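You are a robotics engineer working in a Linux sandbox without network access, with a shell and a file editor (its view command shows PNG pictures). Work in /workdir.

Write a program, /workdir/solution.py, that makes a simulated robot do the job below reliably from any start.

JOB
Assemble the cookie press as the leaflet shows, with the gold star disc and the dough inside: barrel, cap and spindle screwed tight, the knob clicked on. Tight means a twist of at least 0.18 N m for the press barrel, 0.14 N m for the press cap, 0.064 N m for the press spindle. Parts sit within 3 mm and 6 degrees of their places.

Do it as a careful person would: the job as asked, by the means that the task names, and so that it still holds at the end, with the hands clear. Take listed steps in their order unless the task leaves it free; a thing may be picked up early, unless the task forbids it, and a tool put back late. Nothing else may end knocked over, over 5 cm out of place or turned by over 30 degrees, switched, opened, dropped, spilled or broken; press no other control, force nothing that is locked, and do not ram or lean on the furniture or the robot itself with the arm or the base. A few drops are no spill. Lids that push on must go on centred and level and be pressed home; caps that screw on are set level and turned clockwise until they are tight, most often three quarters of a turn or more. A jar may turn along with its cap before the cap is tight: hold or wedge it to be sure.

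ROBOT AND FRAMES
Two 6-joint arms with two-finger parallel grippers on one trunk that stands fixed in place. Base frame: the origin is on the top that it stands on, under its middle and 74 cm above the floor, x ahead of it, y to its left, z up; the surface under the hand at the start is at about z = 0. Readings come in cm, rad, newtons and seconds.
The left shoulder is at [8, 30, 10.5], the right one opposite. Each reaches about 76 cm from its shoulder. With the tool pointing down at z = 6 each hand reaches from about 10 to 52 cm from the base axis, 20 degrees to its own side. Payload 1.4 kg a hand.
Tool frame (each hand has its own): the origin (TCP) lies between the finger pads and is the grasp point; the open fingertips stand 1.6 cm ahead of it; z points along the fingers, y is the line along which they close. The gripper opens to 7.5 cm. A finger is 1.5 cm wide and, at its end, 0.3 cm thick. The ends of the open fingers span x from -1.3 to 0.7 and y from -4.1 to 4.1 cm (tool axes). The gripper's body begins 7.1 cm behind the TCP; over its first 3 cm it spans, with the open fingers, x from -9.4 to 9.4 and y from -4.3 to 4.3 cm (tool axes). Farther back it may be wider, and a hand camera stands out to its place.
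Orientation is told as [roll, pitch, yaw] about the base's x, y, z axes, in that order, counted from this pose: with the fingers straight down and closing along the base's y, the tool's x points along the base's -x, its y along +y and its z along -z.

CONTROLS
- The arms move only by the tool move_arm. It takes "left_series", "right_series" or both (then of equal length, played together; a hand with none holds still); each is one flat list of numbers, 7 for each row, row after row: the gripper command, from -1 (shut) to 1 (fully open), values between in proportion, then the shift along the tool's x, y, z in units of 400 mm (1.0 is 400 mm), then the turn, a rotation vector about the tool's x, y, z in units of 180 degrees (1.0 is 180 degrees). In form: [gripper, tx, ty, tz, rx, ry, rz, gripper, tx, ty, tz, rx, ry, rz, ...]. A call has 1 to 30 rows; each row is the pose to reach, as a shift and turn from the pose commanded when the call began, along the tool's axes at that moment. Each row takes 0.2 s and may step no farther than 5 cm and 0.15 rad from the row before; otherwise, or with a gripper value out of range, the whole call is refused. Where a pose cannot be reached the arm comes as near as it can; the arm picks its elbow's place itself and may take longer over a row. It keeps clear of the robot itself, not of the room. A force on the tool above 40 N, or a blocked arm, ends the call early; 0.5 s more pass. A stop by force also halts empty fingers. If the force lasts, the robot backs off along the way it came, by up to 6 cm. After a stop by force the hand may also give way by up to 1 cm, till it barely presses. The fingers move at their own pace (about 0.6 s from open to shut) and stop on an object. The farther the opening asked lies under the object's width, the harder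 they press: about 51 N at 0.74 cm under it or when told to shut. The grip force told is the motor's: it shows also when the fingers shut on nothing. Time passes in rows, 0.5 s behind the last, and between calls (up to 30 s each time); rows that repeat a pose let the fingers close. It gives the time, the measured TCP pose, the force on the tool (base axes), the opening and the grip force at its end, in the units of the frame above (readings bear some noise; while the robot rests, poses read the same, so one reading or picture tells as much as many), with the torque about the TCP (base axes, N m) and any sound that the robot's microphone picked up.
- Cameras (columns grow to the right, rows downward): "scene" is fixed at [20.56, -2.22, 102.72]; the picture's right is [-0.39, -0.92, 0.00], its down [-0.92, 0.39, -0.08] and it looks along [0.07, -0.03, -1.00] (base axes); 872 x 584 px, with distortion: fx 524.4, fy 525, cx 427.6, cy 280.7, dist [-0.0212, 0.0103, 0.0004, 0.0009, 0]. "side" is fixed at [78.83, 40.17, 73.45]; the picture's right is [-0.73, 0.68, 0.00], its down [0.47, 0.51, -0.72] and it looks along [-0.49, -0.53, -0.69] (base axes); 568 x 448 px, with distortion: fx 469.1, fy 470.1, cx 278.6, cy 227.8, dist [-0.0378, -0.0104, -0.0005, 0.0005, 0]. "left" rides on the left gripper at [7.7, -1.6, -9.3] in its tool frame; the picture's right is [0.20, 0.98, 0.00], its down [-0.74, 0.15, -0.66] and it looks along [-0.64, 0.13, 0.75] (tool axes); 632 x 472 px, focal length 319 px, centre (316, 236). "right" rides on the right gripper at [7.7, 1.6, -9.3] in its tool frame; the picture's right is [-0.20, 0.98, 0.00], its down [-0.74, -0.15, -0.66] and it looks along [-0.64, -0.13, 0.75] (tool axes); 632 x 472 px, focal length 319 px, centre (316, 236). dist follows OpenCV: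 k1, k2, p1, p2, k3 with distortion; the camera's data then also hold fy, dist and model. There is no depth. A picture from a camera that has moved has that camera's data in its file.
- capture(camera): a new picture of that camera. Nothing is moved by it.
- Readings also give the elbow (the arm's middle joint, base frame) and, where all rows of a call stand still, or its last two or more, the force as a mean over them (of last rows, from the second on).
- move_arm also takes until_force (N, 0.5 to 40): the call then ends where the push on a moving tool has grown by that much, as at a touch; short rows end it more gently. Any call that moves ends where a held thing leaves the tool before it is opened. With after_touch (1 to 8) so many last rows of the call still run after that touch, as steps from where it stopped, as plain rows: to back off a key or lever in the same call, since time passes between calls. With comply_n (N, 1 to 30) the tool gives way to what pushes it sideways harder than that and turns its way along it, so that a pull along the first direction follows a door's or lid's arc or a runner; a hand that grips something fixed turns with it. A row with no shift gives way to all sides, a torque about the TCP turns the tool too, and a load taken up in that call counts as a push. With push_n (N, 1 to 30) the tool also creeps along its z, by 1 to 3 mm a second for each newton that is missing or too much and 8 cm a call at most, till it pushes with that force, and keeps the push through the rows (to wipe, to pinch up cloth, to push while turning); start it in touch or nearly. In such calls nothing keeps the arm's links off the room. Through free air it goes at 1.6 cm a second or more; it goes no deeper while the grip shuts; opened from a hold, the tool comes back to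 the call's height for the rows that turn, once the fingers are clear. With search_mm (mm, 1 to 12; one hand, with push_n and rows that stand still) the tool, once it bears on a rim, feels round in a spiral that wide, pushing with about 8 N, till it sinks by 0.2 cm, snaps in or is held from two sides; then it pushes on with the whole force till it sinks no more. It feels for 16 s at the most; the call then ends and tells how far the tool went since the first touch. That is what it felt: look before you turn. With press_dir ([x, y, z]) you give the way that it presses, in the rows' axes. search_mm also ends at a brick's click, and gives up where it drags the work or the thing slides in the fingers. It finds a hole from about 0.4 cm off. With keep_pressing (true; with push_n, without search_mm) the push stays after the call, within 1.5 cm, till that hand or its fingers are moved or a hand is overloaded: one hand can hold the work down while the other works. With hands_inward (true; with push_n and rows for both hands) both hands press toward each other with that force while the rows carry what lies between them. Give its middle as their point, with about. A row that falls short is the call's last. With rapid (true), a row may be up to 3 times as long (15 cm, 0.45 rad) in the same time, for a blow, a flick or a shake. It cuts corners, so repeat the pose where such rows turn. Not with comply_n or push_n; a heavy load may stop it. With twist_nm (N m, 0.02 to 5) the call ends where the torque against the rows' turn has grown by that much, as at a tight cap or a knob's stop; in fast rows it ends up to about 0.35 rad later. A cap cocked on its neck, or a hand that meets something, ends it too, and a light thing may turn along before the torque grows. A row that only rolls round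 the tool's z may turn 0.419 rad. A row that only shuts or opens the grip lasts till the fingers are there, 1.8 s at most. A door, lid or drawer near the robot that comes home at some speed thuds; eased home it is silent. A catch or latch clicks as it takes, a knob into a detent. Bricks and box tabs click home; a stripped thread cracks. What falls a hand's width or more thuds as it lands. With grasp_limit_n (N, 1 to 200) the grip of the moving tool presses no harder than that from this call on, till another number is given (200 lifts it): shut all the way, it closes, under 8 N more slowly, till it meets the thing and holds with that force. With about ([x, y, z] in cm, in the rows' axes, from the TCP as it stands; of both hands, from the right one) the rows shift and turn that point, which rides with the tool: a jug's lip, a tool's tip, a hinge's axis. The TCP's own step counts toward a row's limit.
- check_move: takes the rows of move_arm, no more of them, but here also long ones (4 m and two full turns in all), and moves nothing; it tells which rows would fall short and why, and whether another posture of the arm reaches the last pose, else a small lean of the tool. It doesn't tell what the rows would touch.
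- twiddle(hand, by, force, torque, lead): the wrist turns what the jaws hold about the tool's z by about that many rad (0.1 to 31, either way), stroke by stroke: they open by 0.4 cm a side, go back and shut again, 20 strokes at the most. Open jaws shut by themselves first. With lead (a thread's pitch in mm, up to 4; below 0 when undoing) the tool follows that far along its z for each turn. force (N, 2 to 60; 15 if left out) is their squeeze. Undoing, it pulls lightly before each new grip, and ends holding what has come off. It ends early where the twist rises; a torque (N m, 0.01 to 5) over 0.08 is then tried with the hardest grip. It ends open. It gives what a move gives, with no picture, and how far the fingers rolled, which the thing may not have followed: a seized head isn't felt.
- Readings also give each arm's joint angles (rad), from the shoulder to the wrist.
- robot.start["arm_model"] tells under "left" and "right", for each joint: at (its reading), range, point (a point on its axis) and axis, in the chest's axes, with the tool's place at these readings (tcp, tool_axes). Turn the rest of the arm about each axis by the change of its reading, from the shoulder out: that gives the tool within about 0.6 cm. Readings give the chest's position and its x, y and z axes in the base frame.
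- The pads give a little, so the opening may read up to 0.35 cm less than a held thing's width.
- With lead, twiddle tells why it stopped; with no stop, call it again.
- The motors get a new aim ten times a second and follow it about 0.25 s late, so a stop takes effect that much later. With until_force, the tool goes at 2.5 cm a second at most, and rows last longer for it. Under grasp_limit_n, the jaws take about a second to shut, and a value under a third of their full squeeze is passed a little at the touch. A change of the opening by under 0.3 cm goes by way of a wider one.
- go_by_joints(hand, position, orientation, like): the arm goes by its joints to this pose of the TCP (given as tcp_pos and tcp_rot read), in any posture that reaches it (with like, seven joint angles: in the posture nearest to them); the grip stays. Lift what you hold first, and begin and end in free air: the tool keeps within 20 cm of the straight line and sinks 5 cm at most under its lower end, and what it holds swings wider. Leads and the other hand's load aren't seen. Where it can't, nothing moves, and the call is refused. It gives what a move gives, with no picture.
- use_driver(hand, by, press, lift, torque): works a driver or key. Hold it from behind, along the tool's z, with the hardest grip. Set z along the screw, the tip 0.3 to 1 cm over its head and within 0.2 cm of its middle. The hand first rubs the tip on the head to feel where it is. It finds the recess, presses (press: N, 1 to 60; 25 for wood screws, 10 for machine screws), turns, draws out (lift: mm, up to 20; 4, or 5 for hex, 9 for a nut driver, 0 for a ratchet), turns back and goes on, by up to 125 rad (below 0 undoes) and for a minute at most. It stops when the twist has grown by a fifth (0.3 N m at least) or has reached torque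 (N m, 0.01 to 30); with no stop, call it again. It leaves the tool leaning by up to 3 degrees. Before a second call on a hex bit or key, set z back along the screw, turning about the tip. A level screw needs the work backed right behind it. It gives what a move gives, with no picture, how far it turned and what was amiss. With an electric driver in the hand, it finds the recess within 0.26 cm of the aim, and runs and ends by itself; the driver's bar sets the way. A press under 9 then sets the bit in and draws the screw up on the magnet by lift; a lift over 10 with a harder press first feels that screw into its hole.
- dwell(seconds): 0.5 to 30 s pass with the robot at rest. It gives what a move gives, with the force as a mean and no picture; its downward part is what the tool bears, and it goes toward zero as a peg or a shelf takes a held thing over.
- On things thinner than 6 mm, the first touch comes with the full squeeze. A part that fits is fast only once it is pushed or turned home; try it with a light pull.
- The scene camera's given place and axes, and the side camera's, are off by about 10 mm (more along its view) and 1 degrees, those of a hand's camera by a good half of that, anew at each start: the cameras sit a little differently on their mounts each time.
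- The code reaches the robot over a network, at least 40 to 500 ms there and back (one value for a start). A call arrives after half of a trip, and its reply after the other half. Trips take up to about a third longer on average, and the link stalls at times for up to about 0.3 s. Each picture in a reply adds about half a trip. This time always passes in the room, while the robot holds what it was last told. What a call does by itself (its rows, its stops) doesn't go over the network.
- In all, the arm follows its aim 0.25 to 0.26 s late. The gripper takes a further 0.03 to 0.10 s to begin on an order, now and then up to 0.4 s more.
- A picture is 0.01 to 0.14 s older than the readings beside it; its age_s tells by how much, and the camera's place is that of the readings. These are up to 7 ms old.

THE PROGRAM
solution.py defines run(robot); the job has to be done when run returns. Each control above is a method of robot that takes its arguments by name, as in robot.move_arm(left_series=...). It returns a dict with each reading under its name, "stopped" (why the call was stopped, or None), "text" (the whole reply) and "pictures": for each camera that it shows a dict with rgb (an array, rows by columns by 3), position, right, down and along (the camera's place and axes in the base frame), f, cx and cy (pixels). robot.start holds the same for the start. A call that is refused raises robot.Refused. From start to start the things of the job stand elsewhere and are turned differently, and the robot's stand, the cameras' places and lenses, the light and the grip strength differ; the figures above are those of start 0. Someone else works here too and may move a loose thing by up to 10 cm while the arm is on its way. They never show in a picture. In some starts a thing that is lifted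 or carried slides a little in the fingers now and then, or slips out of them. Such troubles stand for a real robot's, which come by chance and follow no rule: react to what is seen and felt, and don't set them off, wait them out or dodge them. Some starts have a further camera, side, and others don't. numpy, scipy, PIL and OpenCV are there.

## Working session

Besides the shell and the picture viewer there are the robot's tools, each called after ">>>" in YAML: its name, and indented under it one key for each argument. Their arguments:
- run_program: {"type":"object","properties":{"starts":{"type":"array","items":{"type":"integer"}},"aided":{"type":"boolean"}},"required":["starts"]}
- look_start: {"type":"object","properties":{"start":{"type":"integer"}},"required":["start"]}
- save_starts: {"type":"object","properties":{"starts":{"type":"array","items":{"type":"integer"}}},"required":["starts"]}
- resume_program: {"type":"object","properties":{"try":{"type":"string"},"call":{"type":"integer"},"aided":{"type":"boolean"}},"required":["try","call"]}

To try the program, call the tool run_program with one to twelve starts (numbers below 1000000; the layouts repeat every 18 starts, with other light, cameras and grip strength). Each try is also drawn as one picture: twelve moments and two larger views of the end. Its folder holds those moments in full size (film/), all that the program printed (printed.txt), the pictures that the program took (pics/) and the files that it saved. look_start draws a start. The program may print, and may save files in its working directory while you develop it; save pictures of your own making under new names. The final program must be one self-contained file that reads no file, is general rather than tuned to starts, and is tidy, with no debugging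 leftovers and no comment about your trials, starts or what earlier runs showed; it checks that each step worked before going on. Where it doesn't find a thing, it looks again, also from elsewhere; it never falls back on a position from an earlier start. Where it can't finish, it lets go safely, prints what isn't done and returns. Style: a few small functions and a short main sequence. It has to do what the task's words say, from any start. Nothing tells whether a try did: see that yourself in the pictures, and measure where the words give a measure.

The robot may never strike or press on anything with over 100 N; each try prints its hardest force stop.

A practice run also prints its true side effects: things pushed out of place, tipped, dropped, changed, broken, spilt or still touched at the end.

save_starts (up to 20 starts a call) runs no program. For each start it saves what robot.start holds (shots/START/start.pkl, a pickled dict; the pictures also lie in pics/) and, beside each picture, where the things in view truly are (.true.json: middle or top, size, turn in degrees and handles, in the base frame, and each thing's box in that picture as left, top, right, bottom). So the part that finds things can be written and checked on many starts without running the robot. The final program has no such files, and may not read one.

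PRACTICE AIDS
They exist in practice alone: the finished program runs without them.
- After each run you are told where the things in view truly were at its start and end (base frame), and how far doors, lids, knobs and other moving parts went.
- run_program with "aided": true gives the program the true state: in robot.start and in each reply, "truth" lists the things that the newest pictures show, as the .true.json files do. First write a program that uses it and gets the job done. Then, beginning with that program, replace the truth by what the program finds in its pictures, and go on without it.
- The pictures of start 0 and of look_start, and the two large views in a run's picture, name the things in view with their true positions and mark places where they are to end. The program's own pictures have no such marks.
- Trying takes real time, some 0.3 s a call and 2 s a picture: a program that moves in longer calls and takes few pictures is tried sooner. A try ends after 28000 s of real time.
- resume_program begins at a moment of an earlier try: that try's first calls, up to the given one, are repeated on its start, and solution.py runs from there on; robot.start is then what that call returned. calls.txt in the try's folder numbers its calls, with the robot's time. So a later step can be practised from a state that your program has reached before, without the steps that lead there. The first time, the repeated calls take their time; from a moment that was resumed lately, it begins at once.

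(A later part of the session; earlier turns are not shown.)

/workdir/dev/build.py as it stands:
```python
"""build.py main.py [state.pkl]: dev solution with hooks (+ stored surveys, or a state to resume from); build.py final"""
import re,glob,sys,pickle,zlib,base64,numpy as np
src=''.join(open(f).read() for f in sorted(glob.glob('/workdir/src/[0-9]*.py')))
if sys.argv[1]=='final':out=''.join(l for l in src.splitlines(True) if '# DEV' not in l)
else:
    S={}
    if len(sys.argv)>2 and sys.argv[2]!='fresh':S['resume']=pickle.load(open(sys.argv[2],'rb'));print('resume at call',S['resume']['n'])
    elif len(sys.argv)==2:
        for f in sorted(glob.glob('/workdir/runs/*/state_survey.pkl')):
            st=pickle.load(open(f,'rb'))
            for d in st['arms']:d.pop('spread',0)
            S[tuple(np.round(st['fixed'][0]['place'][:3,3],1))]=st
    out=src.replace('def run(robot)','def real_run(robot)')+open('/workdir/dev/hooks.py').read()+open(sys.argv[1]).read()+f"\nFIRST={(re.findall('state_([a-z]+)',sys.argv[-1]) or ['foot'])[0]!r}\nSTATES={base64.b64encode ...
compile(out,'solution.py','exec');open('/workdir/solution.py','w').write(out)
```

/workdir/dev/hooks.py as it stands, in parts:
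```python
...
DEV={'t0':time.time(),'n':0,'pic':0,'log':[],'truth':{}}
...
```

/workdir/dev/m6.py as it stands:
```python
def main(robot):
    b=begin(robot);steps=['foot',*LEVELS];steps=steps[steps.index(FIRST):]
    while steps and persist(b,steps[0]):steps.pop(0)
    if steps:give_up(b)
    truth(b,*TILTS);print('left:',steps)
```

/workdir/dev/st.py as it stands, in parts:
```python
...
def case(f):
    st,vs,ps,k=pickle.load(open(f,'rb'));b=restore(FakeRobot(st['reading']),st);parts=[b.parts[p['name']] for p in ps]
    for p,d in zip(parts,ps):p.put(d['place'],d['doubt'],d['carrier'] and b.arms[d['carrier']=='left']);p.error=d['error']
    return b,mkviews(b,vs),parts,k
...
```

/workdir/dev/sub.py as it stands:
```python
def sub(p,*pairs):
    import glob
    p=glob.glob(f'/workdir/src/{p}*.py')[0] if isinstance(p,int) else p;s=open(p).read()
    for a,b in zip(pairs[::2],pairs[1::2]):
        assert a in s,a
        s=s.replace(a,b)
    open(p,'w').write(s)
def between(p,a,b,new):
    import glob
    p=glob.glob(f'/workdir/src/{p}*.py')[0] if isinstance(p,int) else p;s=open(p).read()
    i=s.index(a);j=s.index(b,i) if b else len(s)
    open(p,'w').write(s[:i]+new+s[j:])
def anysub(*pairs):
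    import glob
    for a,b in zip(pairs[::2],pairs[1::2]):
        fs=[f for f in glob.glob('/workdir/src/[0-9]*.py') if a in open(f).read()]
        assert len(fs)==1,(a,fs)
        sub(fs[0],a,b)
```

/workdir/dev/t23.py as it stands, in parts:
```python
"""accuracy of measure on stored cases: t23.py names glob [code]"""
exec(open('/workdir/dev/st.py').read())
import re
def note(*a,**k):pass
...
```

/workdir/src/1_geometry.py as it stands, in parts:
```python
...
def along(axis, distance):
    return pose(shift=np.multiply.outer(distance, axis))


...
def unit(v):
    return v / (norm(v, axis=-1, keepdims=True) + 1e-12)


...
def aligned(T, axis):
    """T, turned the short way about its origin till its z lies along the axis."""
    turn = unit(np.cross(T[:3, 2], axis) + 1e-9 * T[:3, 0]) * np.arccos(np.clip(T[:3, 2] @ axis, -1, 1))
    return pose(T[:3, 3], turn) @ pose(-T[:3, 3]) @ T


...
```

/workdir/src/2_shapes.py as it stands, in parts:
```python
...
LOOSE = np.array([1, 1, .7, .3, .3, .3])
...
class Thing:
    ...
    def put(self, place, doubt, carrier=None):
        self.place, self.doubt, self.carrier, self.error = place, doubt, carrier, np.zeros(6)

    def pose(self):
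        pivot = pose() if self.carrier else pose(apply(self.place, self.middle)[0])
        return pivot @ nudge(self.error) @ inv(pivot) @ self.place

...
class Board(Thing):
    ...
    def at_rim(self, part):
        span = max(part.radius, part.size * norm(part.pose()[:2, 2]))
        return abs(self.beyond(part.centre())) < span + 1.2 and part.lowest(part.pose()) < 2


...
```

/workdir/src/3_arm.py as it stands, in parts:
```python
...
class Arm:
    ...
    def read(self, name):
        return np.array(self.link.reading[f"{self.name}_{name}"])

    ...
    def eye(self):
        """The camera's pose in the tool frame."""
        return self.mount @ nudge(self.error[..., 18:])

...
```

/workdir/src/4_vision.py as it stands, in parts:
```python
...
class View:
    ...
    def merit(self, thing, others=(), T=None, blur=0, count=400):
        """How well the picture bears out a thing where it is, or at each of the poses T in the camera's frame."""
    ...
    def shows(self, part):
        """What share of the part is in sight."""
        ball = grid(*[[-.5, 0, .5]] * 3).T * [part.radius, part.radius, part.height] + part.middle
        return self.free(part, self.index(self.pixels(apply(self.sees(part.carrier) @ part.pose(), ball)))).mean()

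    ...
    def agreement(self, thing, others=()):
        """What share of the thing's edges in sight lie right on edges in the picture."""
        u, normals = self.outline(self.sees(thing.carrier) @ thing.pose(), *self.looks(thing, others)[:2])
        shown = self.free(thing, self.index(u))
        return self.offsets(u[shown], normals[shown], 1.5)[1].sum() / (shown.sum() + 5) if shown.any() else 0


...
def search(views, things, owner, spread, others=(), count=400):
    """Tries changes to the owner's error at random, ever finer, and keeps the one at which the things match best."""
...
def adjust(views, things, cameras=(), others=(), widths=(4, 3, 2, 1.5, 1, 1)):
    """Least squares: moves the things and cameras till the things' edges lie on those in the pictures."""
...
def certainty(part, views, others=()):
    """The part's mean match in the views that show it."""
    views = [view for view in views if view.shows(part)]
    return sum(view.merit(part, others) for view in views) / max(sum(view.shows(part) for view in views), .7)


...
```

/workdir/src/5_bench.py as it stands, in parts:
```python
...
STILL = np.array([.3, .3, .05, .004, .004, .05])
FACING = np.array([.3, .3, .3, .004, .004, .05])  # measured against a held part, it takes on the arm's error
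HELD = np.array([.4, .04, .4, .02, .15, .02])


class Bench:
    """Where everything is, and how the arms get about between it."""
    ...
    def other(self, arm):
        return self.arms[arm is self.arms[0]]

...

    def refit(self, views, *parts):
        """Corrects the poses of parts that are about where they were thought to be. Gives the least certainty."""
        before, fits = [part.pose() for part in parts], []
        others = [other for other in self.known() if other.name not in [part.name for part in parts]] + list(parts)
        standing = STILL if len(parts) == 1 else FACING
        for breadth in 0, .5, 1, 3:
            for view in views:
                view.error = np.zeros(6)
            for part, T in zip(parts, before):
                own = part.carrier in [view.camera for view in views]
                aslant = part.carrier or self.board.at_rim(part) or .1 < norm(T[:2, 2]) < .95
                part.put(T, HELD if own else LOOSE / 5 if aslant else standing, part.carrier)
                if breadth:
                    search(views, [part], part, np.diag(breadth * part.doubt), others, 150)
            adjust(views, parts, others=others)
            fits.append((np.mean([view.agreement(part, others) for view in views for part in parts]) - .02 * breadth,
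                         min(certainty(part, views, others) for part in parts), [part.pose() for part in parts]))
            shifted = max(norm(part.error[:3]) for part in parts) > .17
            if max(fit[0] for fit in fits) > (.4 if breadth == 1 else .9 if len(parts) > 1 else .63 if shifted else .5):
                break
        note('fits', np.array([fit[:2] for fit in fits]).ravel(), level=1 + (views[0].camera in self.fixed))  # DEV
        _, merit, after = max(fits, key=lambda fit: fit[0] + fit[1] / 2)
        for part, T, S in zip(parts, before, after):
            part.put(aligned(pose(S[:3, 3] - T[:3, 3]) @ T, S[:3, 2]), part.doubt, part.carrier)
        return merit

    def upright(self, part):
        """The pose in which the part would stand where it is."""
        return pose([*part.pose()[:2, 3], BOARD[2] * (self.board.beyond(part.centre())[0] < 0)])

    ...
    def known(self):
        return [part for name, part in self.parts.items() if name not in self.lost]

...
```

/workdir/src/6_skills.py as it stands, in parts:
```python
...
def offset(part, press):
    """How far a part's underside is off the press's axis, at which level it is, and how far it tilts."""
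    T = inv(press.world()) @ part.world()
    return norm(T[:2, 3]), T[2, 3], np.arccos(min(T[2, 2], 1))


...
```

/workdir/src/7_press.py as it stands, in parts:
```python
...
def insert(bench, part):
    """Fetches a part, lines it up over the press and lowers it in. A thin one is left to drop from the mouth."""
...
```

View /workdir/v/m.png

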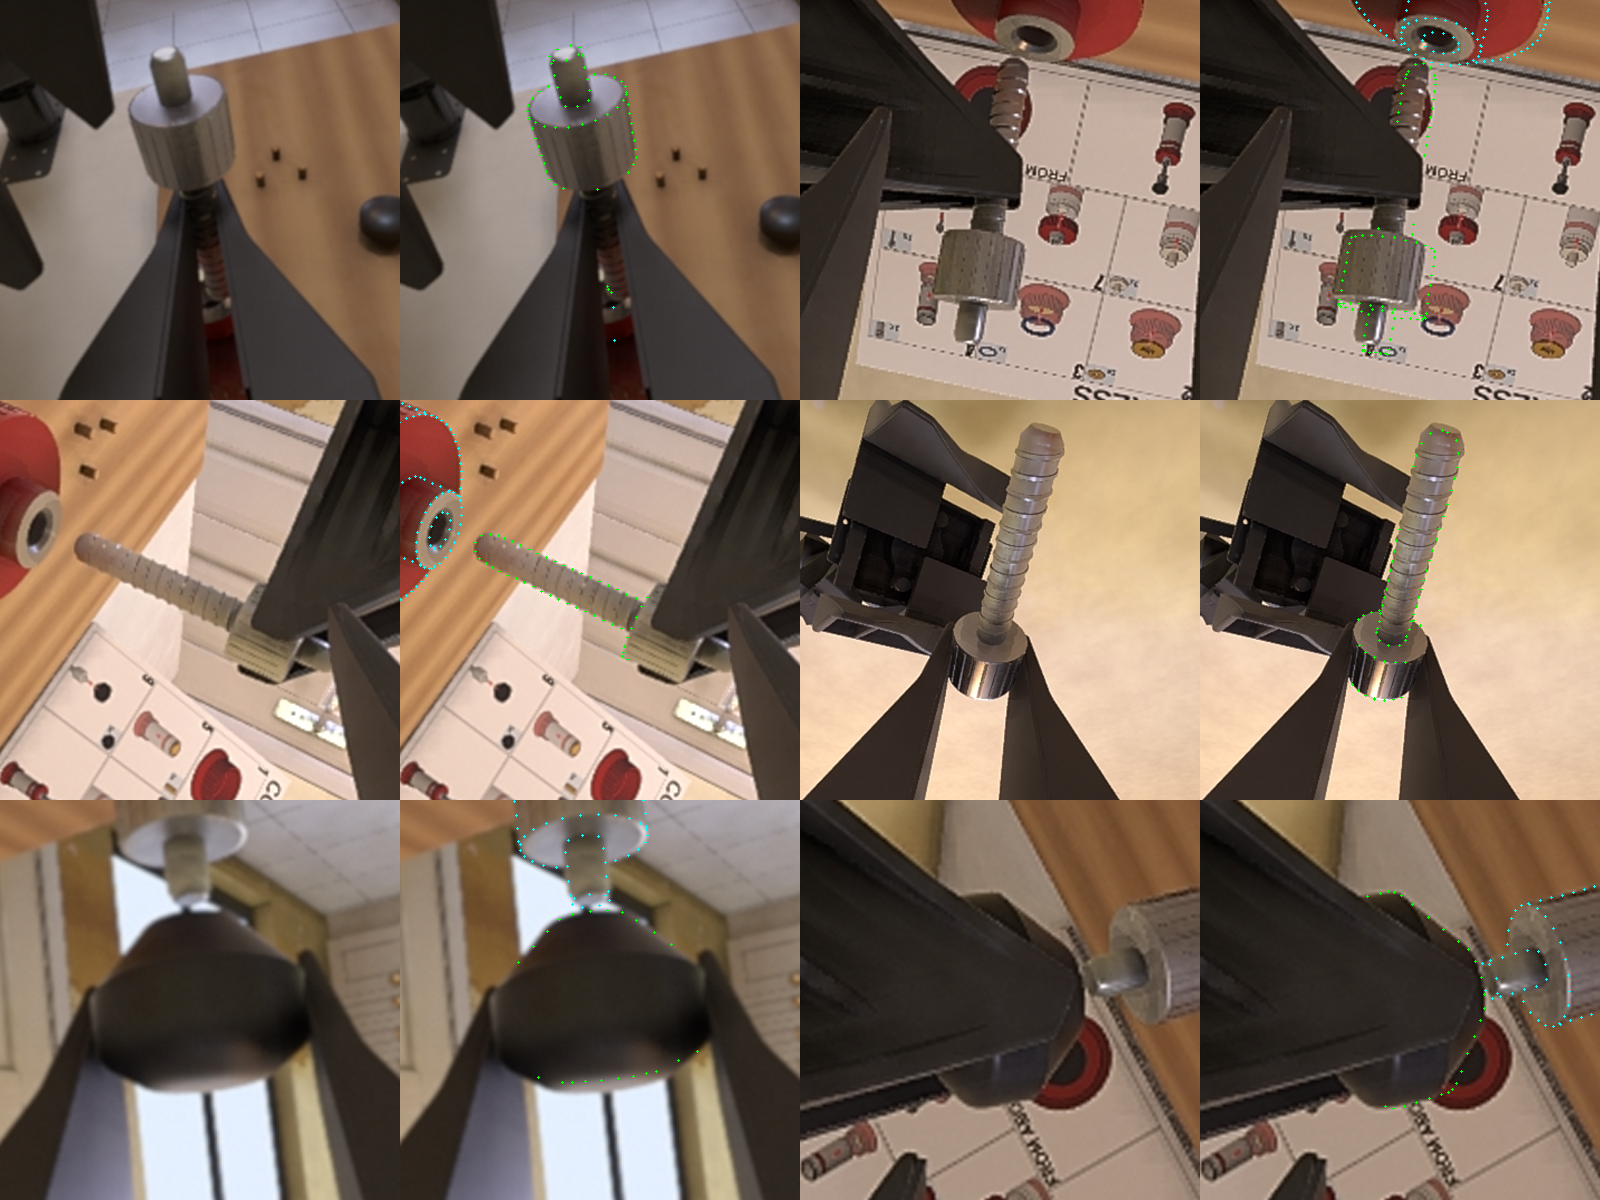

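```bash
cd /workdir && python3 - <<'EOF'
import sys;sys.path.insert(0,'/workdir/dev')
from sub import *
anysub('''                if breadth:
                    search(views, [part], part, np.diag(breadth * part.doubt), others, 150)
''','''                for view in views if own and breadth >= 1 else ():
                    if view.camera is not part.carrier:
                        search([view], [part], view, np.diag(view.doubt), others, 150)
                if breadth:
                    search(views, [part], part, np.diag(breadth * part.doubt), others, 150)
''')
EOF
python3 dev/t23.py disc,seal,cap,knob '04*' > v/r1.txt 2>&1 & python3 dev/t23.py piston,spindle,barrel,dough '04[12]*' > v/r2.txt 2>&1; wait; cat v/r1.txt v/r2.txt | grep -v bearing | awk '!/^ / || $4+0>.2'
```

```text
  040_start30 119 [ 0.29 -0.39 -2.56  0.44  0.21  0.05  0.33 71.39]
  042_start45 134 [  0.24  -0.29   2.95   0.43   0.3    0.2    0.74 133.3 ]
disc 68 xy [0.07 0.12 0.2 ] mean [ 0.08 -0.03  0.25  0.6   0.57  0.35  0.46 95.  ] sd [ 0.05  0.1   1.05  0.12  0.17  0.2   0.27 40.69] t 59
  042_start40 153 [  0.24   0.18  -0.17   0.65   0.72   0.5    0.85 149.44]
seal 61 xy [0.06 0.1  0.14] mean [  0.06   0.01  -0.02   0.73   0.56   0.33   0.47 107.85] sd [ 0.04  0.05  0.43  0.13  0.12  0.13  0.26 37.45] t 54
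  040_start31 632 [ 0.22  0.03  0.18  0.36  0.72  0.67  0.48 51.23]
  041_start49 562 [ 0.26 -0.1  -0.9   0.51  0.7   0.64  0.59 91.74]
cap 82 xy [0.06 0.11 0.14] mean [  0.06   0.09   0.02   0.84   0.62   0.68   0.57 104.35] sd [ 0.04  0.04  0.37  0.21  0.08  0.22  0.2  47.7 ] t 82
  041_start39 1057 [  0.24   0.06  -4.72   0.81   0.35   0.25   0.33 115.84]
  041_start49 1031 [  0.21   0.03  -4.48   0.96   0.52   0.4    0.19 106.21]
knob 83 xy [0.09 0.16 0.17] mean [  0.09  -0.01  -1.79   0.77   0.46   0.32   0.3  120.91] sd [ 0.05  0.04  2.52  0.17  0.1   0.11  0.16 12.15] t 108
piston 52 xy [0.06 0.1  0.16] mean [  0.07   0.09  -0.46   0.68   0.5    0.46   0.53 106.8 ] sd [ 0.04  0.05  1.01  0.19  0.08  0.17  0.04 14.91] t 54
  041_start37 745 [ 0.28  0.04  0.09  1.2   0.67  0.76  0.67 72.24]
  042_start40 695 [ 0.24  0.11 -0.33  0.83  0.69  0.58  0.7  92.74]
spindle 42 xy [0.08 0.17 0.23] mean [ 0.09  0.02  0.02  0.85  0.57  0.52  0.64 96.16] sd [ 0.06  0.06  0.56  0.16  0.08  0.1   0.1  36.07] t 55
barrel 46 xy [0.09 0.14 0.18] mean [  0.1   -0.01  -0.47   0.81   0.63   0.59   0.67 118.55] sd [ 0.04  0.04  0.53  0.13  0.07  0.15  0.09 33.73] t 47
  042_start59 437 [  0.3    0.    -0.36   0.98   0.55   0.65   0.67 103.44]
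dough 48 xy [0.07 0.14 0.18] mean [  0.07   0.07   0.12   0.9    0.62   0.77   0.68 119.21] sd [ 0.05  0.04  0.21  0.13  0.15  0.17  0.09 19.23] t 52
```

```bash
cd /workdir && cat > dev/t35.py <<'EOF'
exec(open('/workdir/dev/st.py').read())
for f in sys.argv[1:]:
    print(f)
    for d in -.9,-.6,-.3,0,.3:
        b,views,parts,k=case(f);p,press=parts;T=p.pose();ray=unit(T[:3,3]-p.carrier.eye()[:3,3])
        p.put(along(ray,d)@T,HELD,p.carrier);press.put(press.pose(),FACING)
        adjust(views,parts)
        print(d,p.pose()[:3,3],p.pose()[:3,2],np.array(offset(p,press)),np.array([v.agreement(t,parts) for t in parts for v in views]),np.array([v.merit(p,parts) for v in views]),round(certainty(p,views,parts),2))
EOF
python3 dev/t35.py runs/042_start45/case_0134_disc.pkl runs/040_start30/case_0119_disc.pkl runs/042_start47/case_0118_disc.pkl runs/042_start40/case_0153_seal.pkl
```

```text
runs/042_start45/case_0134_disc.pkl
-0.9 [ 0.36 -0.06  1.11] [-0.04 -0.   -1.  ] [0.49 5.74 0.02] [0.22 0.63 0.57 0.52] [0.08 0.43] 0.38
-0.6 [ 0.22 -0.01  1.3 ] [-0.   -0.01 -1.  ] [0.35 5.49 0.02] [0.52 0.72 0.57 0.52] [0.19 0.5 ] 0.49
-0.3 [0.19 0.   1.33] [ 0. -0. -1.] [0.33 5.47 0.03] [0.53 0.71 0.56 0.52] [0.22 0.52] 0.52
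0 [-0.05  0.05  1.65] [ 0.04 -0.01 -1.  ] [0.28 5.13 0.07] [0.43 0.51 0.56 0.52] [0.22 0.43] 0.42
0.3 [-0.15  0.12  1.6 ] [-0.03  0.   -1.  ] [0.28 5.16 0.02] [0.33 0.49 0.56 0.5 ] [0.18 0.29] 0.3
runs/040_start30/case_0119_disc.pkl
-0.9 [-0.14 -0.04  1.49] [ 0.06 -0.01 -1.  ] [0.45 4.3  0.  ] [0.27 0.54 0.68 0.59] [0.14 0.46] 0.5
-0.6 [-0.23 -0.02  1.58] [ 0.05 -0.01 -1.  ] [0.37 4.2  0.01] [0.39 0.61 0.69 0.61] [0.12 0.48] 0.48
-0.3 [-0.28 -0.    1.64] [ 0.06 -0.01 -1.  ] [0.29 4.12 0.01] [0.28 0.61 0.7  0.51] [0.08 0.5 ] 0.46
0 [-0.36  0.02  1.76] [ 0.08 -0.01 -1.  ] [0.25 4.03 0.03] [0.26 0.56 0.7  0.6 ] [0.06 0.5 ] 0.44
0.3 [-0.78  0.06  2.32] [ 0.17 -0.01 -0.99] [0.16 3.47 0.11] [0.16 0.39 0.7  0.61] [-0.01  0.37] 0.26
runs/042_start47/case_0118_disc.pkl
-0.9 [ 0.15 -0.01  1.25] [-0.01 -0.01 -1.  ] [0.41 4.24 0.  ] [0.57 0.76 0.72 0.55] [0.26 0.5 ] 0.62
-0.6 [0.12 0.01 1.28] [-0.   -0.01 -1.  ] [0.38 4.23 0.01] [0.6  0.76 0.72 0.55] [0.24 0.51] 0.61
-0.3 [0.1  0.02 1.32] [ 0.   -0.01 -1.  ] [0.36 4.19 0.02] [0.53 0.75 0.72 0.55] [0.22 0.47] 0.57
0 [-0.12  0.05  1.62] [ 0.05 -0.01 -1.  ] [0.14 3.88 0.07] [0.31 0.57 0.73 0.54] [-0.01  0.52] 0.43
0.3 [-0.31  0.11  1.78] [ 0.05 -0.   -1.  ] [0.05 3.72 0.06] [0.19 0.43 0.73 0.53] [-0.09  0.34] 0.22
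runs/042_start40/case_0153_seal.pkl
-0.9 [ 0.41 -0.08  1.14] [-0.12  0.01 -0.99] [0.11 5.96 0.07] [0.78 0.3  0.7  0.55] [0.45 0.33] 0.43
-0.6 [ 0.15 -0.02  1.34] [-0.18 -0.   -0.98] [0.25 5.84 0.01] [0.72 0.58 0.69 0.57] [0.5  0.72] 0.64
-0.3 [0.07 0.   1.44] [-0.17  0.   -0.99] [0.36 5.71 0.02] [0.61 0.58 0.7  0.56] [0.52 0.73] 0.66
0 [-0.02  0.02  1.58] [-0.16 -0.   -0.99] [0.51 5.44 0.02] [0.44 0.56 0.69 0.47] [0.41 0.69] 0.59
0.3 [-0.12  0.02  1.7 ] [-0.14  0.   -0.99] [0.62 5.36 0.04] [0.48 0.52 0.7  0.48] [0.33 0.68] 0.53
```

```bash
cd /workdir && python3 - <<'EOF'
import sys;sys.path.insert(0,'/workdir/dev')
from sub import *
between(5,"    def refit(self","    def upright(",'''    def fit_from(self, views, starts, others, breadth, depth):
        """One fit of parts from their starting poses: it searches so broadly, with a held part so much farther off."""
        standing = STILL if len(starts) == 1 else FACING
        for view in views:
            view.error = np.zeros(6)
        for part, T in starts.items():
            aslant = part.carrier or self.board.at_rim(part) or .1 < norm(T[:2, 2]) < .95
            part.put(T, LOOSE / 5 if aslant else standing, part.carrier)
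            if part.carrier in [view.camera for view in views]:
                part.doubt, part.error[:3] = HELD, depth * part.carrier.eye()[:3, 2]
                for view in views:
                    if breadth >= 1 and view.camera is not part.carrier:
                        search([view], [part], view, np.diag(view.doubt), others, 150)
            if breadth:
                search(views, [part], part, np.diag(breadth * part.doubt), others, 150)
        adjust(views, list(starts), others=others)
        return Fit(np.mean([view.agreement(part, others) for view in views for part in starts]) - .02 * breadth,
                   min(certainty(part, views, others) for part in starts), {part: part.pose() for part in starts})

    def refit(self, views, *parts):
        """Corrects the poses of parts that are about where they were thought to be. Gives the least certainty."""
        starts, fits = {part: part.pose() for part in parts}, []
        others = [other for other in self.known() if other.name not in [part.name for part in parts]] + list(parts)
        for breadth in 0, .5, 1, 3:
            for depth in (-.45, .45, 0) if parts[0].carrier and not breadth else (0,):
                fits.append(self.fit_from(views, starts, others, breadth, depth))
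            shifted = max(norm(part.error[:3]) for part in parts) > .17
            enough = .4 if breadth == 1 else .9 if len(parts) > 1 else .63 if shifted else .5
            if max(fit.agreement for fit in fits) > enough:
                break
        note('fits', np.array([fit[:2] for fit in fits]).ravel(), level=1 + (views[0].camera in self.fixed))  # DEV
        fit = max(fits, key=lambda fit: fit.agreement + fit.certainty / 2)
        for part, T in starts.items():
            S = fit.poses[part]
            part.put(aligned(pose(S[:3, 3] - T[:3, 3]) @ T, S[:3, 2]), part.doubt, part.carrier)
        return fit.certainty

''')
anysub('''HELD = np.array([.4, .04, .4, .02, .15, .02])
''','''HELD = np.array([.4, .04, .4, .02, .15, .02])
Fit = namedtuple("Fit", "agreement certainty poses")
''')
EOF
python3 dev/t23.py disc,seal,cap,knob '04*' > v/r1.txt 2>&1 & python3 dev/t23.py piston,spindle,barrel,dough '04[12]*' > v/r2.txt 2>&1; wait; cat v/r1.txt v/r2.txt | grep -v bearing | awk '!/^ / || $4+0>.2'
```

```text
  040_start30 119 [ 0.23 -0.28 -3.29  0.52  0.24  0.12  0.26 71.39]
disc 68 xy [0.07 0.11 0.12] mean [ 0.07 -0.01  0.17  0.61  0.57  0.35  0.46 95.  ] sd [ 0.04  0.06  0.96  0.12  0.17  0.2   0.26 40.69] t 68
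  042_start40 153 [  0.21   0.14  -0.22   0.64   0.63   0.48   0.93 149.44]
seal 61 xy [0.06 0.1  0.14] mean [  0.06   0.01  -0.02   0.73   0.56   0.33   0.47 107.85] sd [ 0.04  0.05  0.43  0.13  0.12  0.13  0.26 37.45] t 63
  041_start49 562 [ 0.26 -0.1  -0.9   0.51  0.7   0.64  0.59 91.74]
cap 82 xy [0.06 0.12 0.17] mean [  0.07   0.09   0.02   0.84   0.62   0.68   0.56 104.35] sd [ 0.04  0.04  0.37  0.2   0.08  0.22  0.2  47.7 ] t 117
  041_start44 1016 [  0.21  -0.03  -4.81   0.8    0.19   0.16   0.22 132.05]
  041_start49 1031 [  0.21   0.03  -4.48   0.96   0.52   0.4    0.19 106.21]
knob 83 xy [0.09 0.15 0.19] mean [  0.09  -0.01  -1.86   0.78   0.46   0.32   0.3  120.91] sd [ 0.05  0.04  2.41  0.16  0.1   0.1   0.16 12.15] t 143
  042_start42 454 [ 0.21  0.11  1.29  0.64  0.49  0.43  0.56 92.9 ]
piston 52 xy [0.07 0.12 0.17] mean [  0.07   0.09  -0.33   0.69   0.49   0.46   0.53 106.8 ] sd [ 0.04  0.05  0.94  0.19  0.08  0.16  0.04 14.91] t 64
  041_start37 745 [ 0.28  0.04  0.09  1.2   0.67  0.76  0.67 72.24]
  041_start43 694 [  0.29   0.14   0.2    0.72   0.19   0.26   0.67 114.06]
  042_start40 695 [ 0.24  0.11 -0.33  0.83  0.69  0.58  0.7  92.74]
spindle 42 xy [0.07 0.19 0.27] mean [ 0.09  0.03  0.03  0.85  0.56  0.51  0.64 96.16] sd [ 0.07  0.07  0.57  0.16  0.1   0.11  0.1  36.07] t 65
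barrel 46 xy [0.1  0.14 0.18] mean [  0.1   -0.01  -0.46   0.81   0.62   0.59   0.67 118.55] sd [ 0.04  0.04  0.49  0.13  0.08  0.15  0.09 33.73] t 63
  042_start59 437 [  0.3    0.    -0.36   0.98   0.55   0.65   0.67 103.44]
dough 48 xy [0.07 0.14 0.19] mean [  0.08   0.07   0.12   0.9    0.62   0.77   0.68 119.21] sd [ 0.05  0.04  0.21  0.13  0.15  0.17  0.09 19.23] t 67
```

```bash
cd /workdir && cat > dev/t36.py <<'EOF'
exec(open('/workdir/dev/st.py').read())
_f=Bench.fit_from
def f(s,views,starts,others,br,d):
    r=_f(s,views,starts,others,br,d);p=list(starts)
    print(br,d,np.array(r[:2]),np.array(offset(*p)) if len(p)>1 else p[0].error,np.array([v.agreement(t,others) for t in p for v in views]),np.array([v.merit(t,others) for t in p for v in views]),np.array([v.shows(t) for t in p for v in views]));return r
Bench.fit_from=f
for x in sys.argv[1:]:
    print(x);b,views,parts,k=case(x);b.refit(views,*parts)
EOF
python3 dev/t36.py runs/041_start43/case_0694_spindle.pkl runs/041_start43/case_0694_spindle.pkl runs/042_start40/case_0153_seal.pkl runs/041_start49/case_0562_cap.pkl
```

```text
runs/041_start43/case_0694_spindle.pkl
0 -0.45 [0.45 0.67] [ 0.28 15.81  0.02] [0.58 0.56 0.   0.64] [0.66 0.46 0.   0.95] [1.   0.67 0.04 0.74]
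0 0.45 [0.45 0.72] [ 0.17 15.89  0.02] [0.59 0.56 0.   0.64] [0.71 0.48 0.   0.98] [1.   0.67 0.04 0.74]
0 0 [0.45 0.68] [ 0.27 15.82  0.02] [0.58 0.57 0.   0.64] [0.67 0.46 0.   0.95] [1.   0.67 0.04 0.74]
0.5 0 [0.44 0.68] [ 0.27 15.83  0.02] [0.59 0.57 0.   0.64] [0.66 0.46 0.   0.95] [1.   0.67 0.04 0.74]
1 0 [0.43 0.68] [ 0.28 15.82  0.02] [0.58 0.57 0.   0.64] [0.67 0.46 0.   0.98] [1.   0.67 0.04 0.74]
runs/041_start43/case_0694_spindle.pkl
0 -0.45 [0.45 0.67] [ 0.28 15.81  0.02] [0.58 0.56 0.   0.64] [0.66 0.46 0.   0.95] [1.   0.67 0.04 0.74]
0 0.45 [0.45 0.72] [ 0.17 15.89  0.02] [0.59 0.56 0.   0.64] [0.71 0.48 0.   0.98] [1.   0.67 0.04 0.74]
0 0 [0.45 0.68] [ 0.27 15.82  0.02] [0.58 0.57 0.   0.64] [0.67 0.46 0.   0.95] [1.   0.67 0.04 0.74]
0.5 0 [0.44 0.68] [ 0.27 15.82  0.02] [0.58 0.57 0.   0.64] [0.67 0.47 0.   0.95] [1.   0.67 0.04 0.74]
1 0 [0.43 0.68] [ 0.28 15.82  0.02] [0.58 0.57 0.   0.64] [0.67 0.46 0.   0.93] [1.   0.67 0.04 0.74]
runs/042_start40/case_0153_seal.pkl
0 -0.45 [0.64 0.64] [0.26 5.83 0.01] [0.73 0.58 0.69 0.57] [0.52 0.72 1.13 1.01] [0.93 1.   1.   1.  ]
0 0.45 [0.56 0.55] [0.63 5.34 0.05] [0.52 0.52 0.7  0.48] [0.36 0.68 1.11 0.93] [0.89 1.   1.   1.  ]
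0 0 [0.54 0.59] [0.51 5.44 0.02] [0.44 0.56 0.69 0.47] [0.41 0.69 1.11 0.94] [0.89 1.   1.   1.  ]
0.5 0 [0.52 0.56] [0.57 5.45 0.03] [0.4  0.53 0.68 0.52] [0.39 0.67 1.12 0.99] [0.89 1.   1.   1.  ]
1 0 [0.62 0.64] [0.27 5.82 0.01] [0.73 0.59 0.69 0.57] [0.5  0.73 1.17 1.01] [0.93 1.   1.   1.  ]
runs/041_start49/case_0562_cap.pkl
0 -0.45 [0.56 0.51] [ 0.1 13.2  0. ] [0.65 0.69 0.68 0.22] [0.63 0.54 0.86 0.  ] [0.59 0.59 1.   0.7 ]
0 0.45 [0.52 0.49] [ 0.14 13.23  0.  ] [0.3  0.69 0.67 0.44] [0.47 0.54 0.88 0.  ] [0.59 0.59 1.   0.78]
0 0 [0.57 0.51] [ 0.08 13.2   0.  ] [0.71 0.69 0.68 0.19] [0.63 0.53 0.87 0.  ] [0.59 0.59 1.   0.7 ]
0.5 0 [0.57 0.48] [ 0.07 13.3   0.  ] [0.71 0.68 0.67 0.25] [0.64 0.54 0.86 0.  ] [0.59 0.59 1.   0.78]
1 0 [0.54 0.49] [ 0.07 13.3   0.  ] [0.72 0.68 0.67 0.18] [0.64 0.54 0.87 0.  ] [0.59 0.59 1.   0.78]
```

```bash
cd /workdir && python3 dev/build.py dev/m6.py fresh
```

```text
(no output)
```

>>> run_program:
  starts: [48,67,50,51,52,57,65,62]
  aided: true

```text
start 48: the program ran to its end; ended at 1951 s after 1052 calls; force stops 0; side effects: none; picture: runs/043_start48/film.png
truly, at the start (base frame, cm): press foot ring middle [31.5, -12.6, 2.9], turned -97.0 degrees; star disc middle [30.5, 13.2, 2.8], turned -90.0 degrees; sealing ring middle [38.5, 11.7, 2.8], turned -90.0 degrees; dough roll middle [28.5, 4.0, 5.2], turned -5.0 degrees; press piston middle [37.4, 4.6, 2.8], turned -34.0 degrees; press barrel middle [46.9, 21.9, 6.7], turned 60.0 degrees; press cap middle [44.8, -9.9, 2.7], turned -81.0 degrees; press spindle middle [26.4, -37.0, 1.8], turned 109.0 degrees; press knob middle [21.9, -19.8, 1.4], turned -119.0 degrees; slit disc middle [30.5, 21.2, 2.8], turned -90.0 degrees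; cookie press board middle [43.0, -1.8, 2.1], turned -90.0 degrees; leaflet middle [71.2, -4.7, 13.3], turned -93.0 degrees
truly, at the end (base frame, cm): press foot ring middle [18.8, -6.5, 1.7], turned 108.0 degrees; press barrel middle [18.8, -6.5, 7.5], turned -64.0 degrees; press cap middle [18.8, -6.5, 13.3], turned -56.0 degrees; press spindle middle [18.8, -6.5, 17.3], turned -153.0 degrees; press knob middle [18.8, -6.5, 21.9], turned -58.0 degrees; slit disc middle [30.5, 21.2, 2.8], turned -90.0 degrees; cookie press board middle [43.0, -1.8, 2.1], turned -90.0 degrees
At the disc: the left arm was stopped: stopped in row 8 (left hand): the held thing left the tool; the commanded pose is now the measured one.
left: []
took 2590 cpu 233 MB 471

start 67: the program ran to its end; ended at 1149 s after 544 calls; force stops 0; side effects: none; picture: runs/043_start67/film.png
truly, at the start (base frame, cm): press foot ring middle [41.1, 2.6, 2.9], turned -97.0 degrees; star disc middle [25.5, 13.2, 2.8], turned -90.0 degrees; sealing ring middle [33.5, 11.7, 2.8], turned -90.0 degrees; dough roll middle [16.3, 0.1, 1.8], turned -89.0 degrees; press piston middle [41.6, -10.8, 2.8], turned 178.0 degrees; press barrel middle [33.5, -7.1, 6.7], turned -137.0 degrees; press cap middle [15.8, -20.9, 1.5], turned -88.0 degrees; press spindle middle [34.5, -18.4, 2.1], turned 100.0 degrees; press knob middle [28.0, -37.5, 2.6], turned 180.0 degrees; slit disc middle [25.5, 21.2, 2.8], turned -90.0 degrees; cookie press board middle [38.0, -1.8, 2.1], turned -90.0 degrees; leaflet middle [65.6, -3.7, 13.3], turned -89.0 degrees
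truly, at the end (base frame, cm): press foot ring middle [29.4, 3.5, 2.9], turned 44.0 degrees; dough roll middle [29.5, 3.5, 6.8], turned 8.0 degrees; press piston middle [41.6, -10.8, 2.8], turned 178.0 degrees; press barrel middle [29.4, 3.5, 8.7], turned -125.0 degrees; press cap middle [15.8, -20.9, 1.5], turned -88.0 degrees; press spindle middle [34.5, -18.4, 2.1], turned 100.0 degrees; press knob middle [28.0, -37.5, 2.6], turned 180.0 degrees; slit disc middle [25.5, 21.2, 2.8], turned -90.0 degrees; cookie press board middle [38.0, -1.8, 2.1], turned -90.0 degrees
At the piston: I find no way to handle the piston.
At the piston: I find no way to handle the piston.
At the piston: I find no way to handle the piston.
At the piston: I find no way to handle the piston.
At the piston: I find no way to handle the piston.
At the piston: I find no way to handle the piston.
At the piston: I find no way to handle the piston.
left: ['piston', 'cap', 'spindle', 'knob']
took 1429 cpu 207 MB 486

start 50: the program ran to its end; ended at 2283 s after 1072 calls; force stops 0; side effects: none; picture: runs/043_start50/film.png
truly, at the start (base frame, cm): press foot ring middle [34.3, -6.3, 2.9], turned -158.0 degrees; star disc middle [30.5, 13.2, 2.8], turned -90.0 degrees; sealing ring middle [38.5, 11.7, 2.8], turned -90.0 degrees; dough roll middle [37.0, 2.4, 5.2], turned -167.0 degrees; press piston middle [22.6, -30.9, 1.6], turned 127.0 degrees; press barrel middle [21.2, -1.2, 5.5], turned -59.0 degrees; press cap middle [30.8, -21.3, 2.7], turned -38.0 degrees; press spindle middle [20.7, 6.8, 4.3], turned -152.0 degrees; press knob middle [44.6, -5.0, 2.6], turned -81.0 degrees; slit disc middle [30.5, 21.2, 2.8], turned -90.0 degrees; cookie press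 board middle [43.0, -1.8, 2.1], turned -90.0 degrees; leaflet middle [71.3, -2.4, 13.3], turned -90.0 degrees
truly, at the end (base frame, cm): press foot ring middle [31.4, -9.5, 2.9], turned 115.0 degrees; press barrel middle [31.4, -9.5, 8.7], turned -136.0 degrees; press cap middle [31.4, -9.5, 14.5], turned -13.0 degrees; press spindle middle [31.4, -9.5, 18.5], turned 159.0 degrees; press knob middle [31.4, -9.5, 23.1], turned -108.0 degrees; slit disc middle [30.5, 21.2, 2.8], turned -90.0 degrees; cookie press board middle [43.0, -1.8, 2.1], turned -90.0 degrees
At the foot: the foot is not where I saw it.
left: []
took 2881 cpu 226 MB 486

start 51: the program ran to its end; ended at 1640 s after 937 calls; force stops 0; side effects: none; picture: runs/043_start51/film.png
truly, at the start (base frame, cm): press foot ring middle [21.0, -17.0, 1.7], turned 45.0 degrees; star disc middle [30.5, 13.2, 2.8], turned -90.0 degrees; sealing ring middle [38.5, 11.7, 2.8], turned -90.0 degrees; dough roll middle [48.5, 12.8, 5.2], turned 100.0 degrees; press piston middle [28.2, -5.7, 2.8], turned 41.0 degrees; press barrel middle [46.3, 22.7, 6.7], turned 7.0 degrees; press cap middle [45.7, -32.9, 2.7], turned 106.0 degrees; press spindle middle [43.4, -10.2, 2.1], turned -44.0 degrees; press knob middle [37.6, -2.7, 2.6], turned -51.0 degrees; slit disc middle [30.5, 21.2, 2.8], turned -90.0 degrees; cookie press board middle [43.0, -1.8, 2.1], turned -90.0 degrees; leaflet middle [71.0, -2.8, 13.3], turned -90.0 degrees
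truly, at the end (base frame, cm): press foot ring middle [17.5, 2.1, 1.7], turned 93.0 degrees; sealing ring middle [17.6, 2.2, 1.8], turned -140.0 degrees; dough roll middle [17.6, 2.2, 5.6], turned 40.0 degrees; press piston middle [22.7, -10.5, 1.6], turned -18.0 degrees; press barrel middle [17.5, 2.1, 7.5], turned -36.0 degrees; press cap middle [45.7, -32.9, 2.7], turned 106.0 degrees; press spindle middle [43.4, -10.2, 2.1], turned -44.0 degrees; press knob middle [37.6, -2.7, 2.6], turned -51.0 degrees; slit disc middle [30.5, 21.2, 2.8], turned -90.0 degrees
At the foot: the foot is not where I saw it.
At the piston: the piston does not go in.
At the piston: the piston does not go in.
At the piston: I don't see the piston at the press.
At the piston: the piston does not go in.
At the piston: the piston does not go in.
At the piston: the piston does not go in.
At the piston: I don't see the piston at the press.
left: ['piston', 'cap', 'spindle', 'knob']
took 2281 cpu 281 MB 488

start 52: the program ran to its end; ended at 1888 s after 970 calls; force stops 0; side effects: none; picture: runs/043_start52/film.png
truly, at the start (base frame, cm): press foot ring middle [48.7, 26.6, 2.9], turned -63.0 degrees; star disc middle [35.5, 13.2, 2.8], turned -90.0 degrees; sealing ring middle [43.5, 11.7, 2.8], turned -90.0 degrees; dough roll middle [51.6, 15.4, 5.2], turned -124.0 degrees; press piston middle [46.4, -37.7, 2.8], turned -29.0 degrees; press barrel middle [48.6, 0.5, 6.7], turned -99.0 degrees; press cap middle [35.3, -36.2, 2.7], turned -128.0 degrees; press spindle middle [44.2, -9.1, 2.1], turned 122.0 degrees; press knob middle [32.7, -10.6, 2.6], turned -53.0 degrees; slit disc middle [35.5, 21.2, 2.8], turned -90.0 degrees; cookie press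 board middle [48.0, -1.8, 2.1], turned -90.0 degrees; leaflet middle [76.0, -5.8, 13.3], turned -91.0 degrees
truly, at the end (base frame, cm): press foot ring middle [19.4, -1.3, 1.7], turned -160.0 degrees; press barrel middle [19.4, -1.3, 7.5], turned -102.0 degrees; press cap middle [19.4, -1.3, 13.3], turned -69.0 degrees; press spindle middle [19.4, -1.3, 17.3], turned 170.0 degrees; press knob middle [19.4, -1.3, 21.9], turned -24.0 degrees; slit disc middle [35.5, 21.2, 2.8], turned -90.0 degrees
left: []
took 2461 cpu 216 MB 471

start 57: the program ran to its end; ended at 2084 s after 1144 calls; force stops 0; side effects: none; picture: runs/043_start57/film.png
truly, at the start (base frame, cm): press foot ring middle [21.4, -24.0, 1.7], turned -169.0 degrees; star disc middle [30.5, 13.2, 2.8], turned -90.0 degrees; sealing ring middle [38.5, 11.7, 2.8], turned -90.0 degrees; dough roll middle [33.7, -29.9, 5.2], turned -167.0 degrees; press piston middle [21.8, 8.7, 1.6], turned -39.0 degrees; press barrel middle [18.3, 1.5, 2.4], turned -92.0 degrees; press cap middle [25.2, -35.4, 2.2], turned -146.0 degrees; press spindle middle [33.4, -12.3, 2.1], turned 32.0 degrees; press knob middle [34.6, 2.6, 2.6], turned -36.0 degrees; slit disc middle [30.5, 21.2, 2.8], turned -90.0 degrees; cookie press board middle [43.0, -1.8, 2.1], turned -90.0 degrees; leaflet middle [70.4, -3.6, 13.3], turned -90.0 degrees
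truly, at the end (base frame, cm): press foot ring middle [20.4, -12.2, 1.7], turned 156.0 degrees; press barrel middle [20.4, -12.2, 7.5], turned 146.0 degrees; press cap middle [20.4, -12.2, 13.3], turned 100.0 degrees; press spindle middle [20.4, -12.2, 17.3], turned 153.0 degrees; press knob middle [20.4, -12.2, 21.9], turned -23.0 degrees; slit disc middle [30.5, 21.2, 2.8], turned -90.0 degrees; cookie press board middle [43.0, -1.8, 2.1], turned -90.0 degrees
left: []
took 2701 cpu 222 MB 468

start 65: the program ran to its end; ended at 2350 s after 1169 calls; force stops 0; side effects: none; picture: runs/043_start65/film.png
truly, at the start (base frame, cm): press foot ring middle [27.7, -10.6, 1.7], turned -115.0 degrees; star disc middle [35.5, 13.2, 2.8], turned -90.0 degrees; sealing ring middle [43.5, 11.7, 2.8], turned -90.0 degrees; dough roll middle [48.9, -16.7, 5.2], turned -31.0 degrees; press piston middle [29.1, -20.9, 1.6], turned -71.0 degrees; press barrel middle [48.4, 21.0, 6.7], turned 9.0 degrees; press cap middle [44.2, -27.9, 2.7], turned -19.0 degrees; press spindle middle [28.5, -2.0, 4.3], turned -103.0 degrees; press knob middle [47.1, -37.3, 2.6], turned 81.0 degrees; slit disc middle [35.5, 21.2, 2.8], turned -90.0 degrees; cookie press board middle [48.0, -1.8, 2.1], turned -90.0 degrees; leaflet middle [76.2, -3.9, 13.3], turned -88.0 degrees
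truly, at the end (base frame, cm): press foot ring middle [15.3, -2.6, 1.7], turned -24.0 degrees; press barrel middle [15.3, -2.6, 7.5], turned -123.0 degrees; press cap middle [15.3, -2.6, 13.3], turned -20.0 degrees; press spindle middle [15.3, -2.6, 17.3], turned -86.0 degrees; press knob middle [15.3, -2.6, 21.9], turned -110.0 degrees; slit disc middle [35.5, 21.2, 2.8], turned -90.0 degrees
left: []
took 2899 cpu 228 MB 470

start 62: the program ran to its end; ended at 2280 s after 1054 calls; force stops 0; side effects: none; picture: runs/043_start62/film.png
truly, at the start (base frame, cm): press foot ring middle [28.7, -6.3, 2.3], turned 78.0 degrees; star disc middle [35.5, 13.2, 2.8], turned -90.0 degrees; sealing ring middle [43.5, 11.7, 2.8], turned -90.0 degrees; dough roll middle [26.6, -20.8, 4.0], turned -117.0 degrees; press piston middle [30.8, 3.0, 2.3], turned 62.0 degrees; press barrel middle [40.3, 28.8, 6.7], turned -99.0 degrees; press cap middle [26.9, -29.3, 1.5], turned 145.0 degrees; press spindle middle [46.2, -27.0, 2.1], turned -111.0 degrees; press knob middle [49.8, -18.2, 2.6], turned -43.0 degrees; slit disc middle [35.5, 21.2, 2.8], turned -90.0 degrees; cookie press board middle [48.0, -1.8, 2.1], turned -90.0 degrees; leaflet middle [76.0, -2.8, 13.3], turned -90.0 degrees
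truly, at the end (base frame, cm): press foot ring middle [19.5, -6.0, 1.7], turned 179.0 degrees; press barrel middle [19.5, -6.0, 7.5], turned 143.0 degrees; press cap middle [19.5, -6.0, 13.3], turned 4.0 degrees; press spindle middle [19.5, -6.0, 17.3], turned -143.0 degrees; press knob middle [19.5, -6.0, 21.9], turned 98.0 degrees; slit disc middle [35.5, 21.2, 2.8], turned -90.0 degrees
left: []
took 2870 cpu 222 MB 488
```

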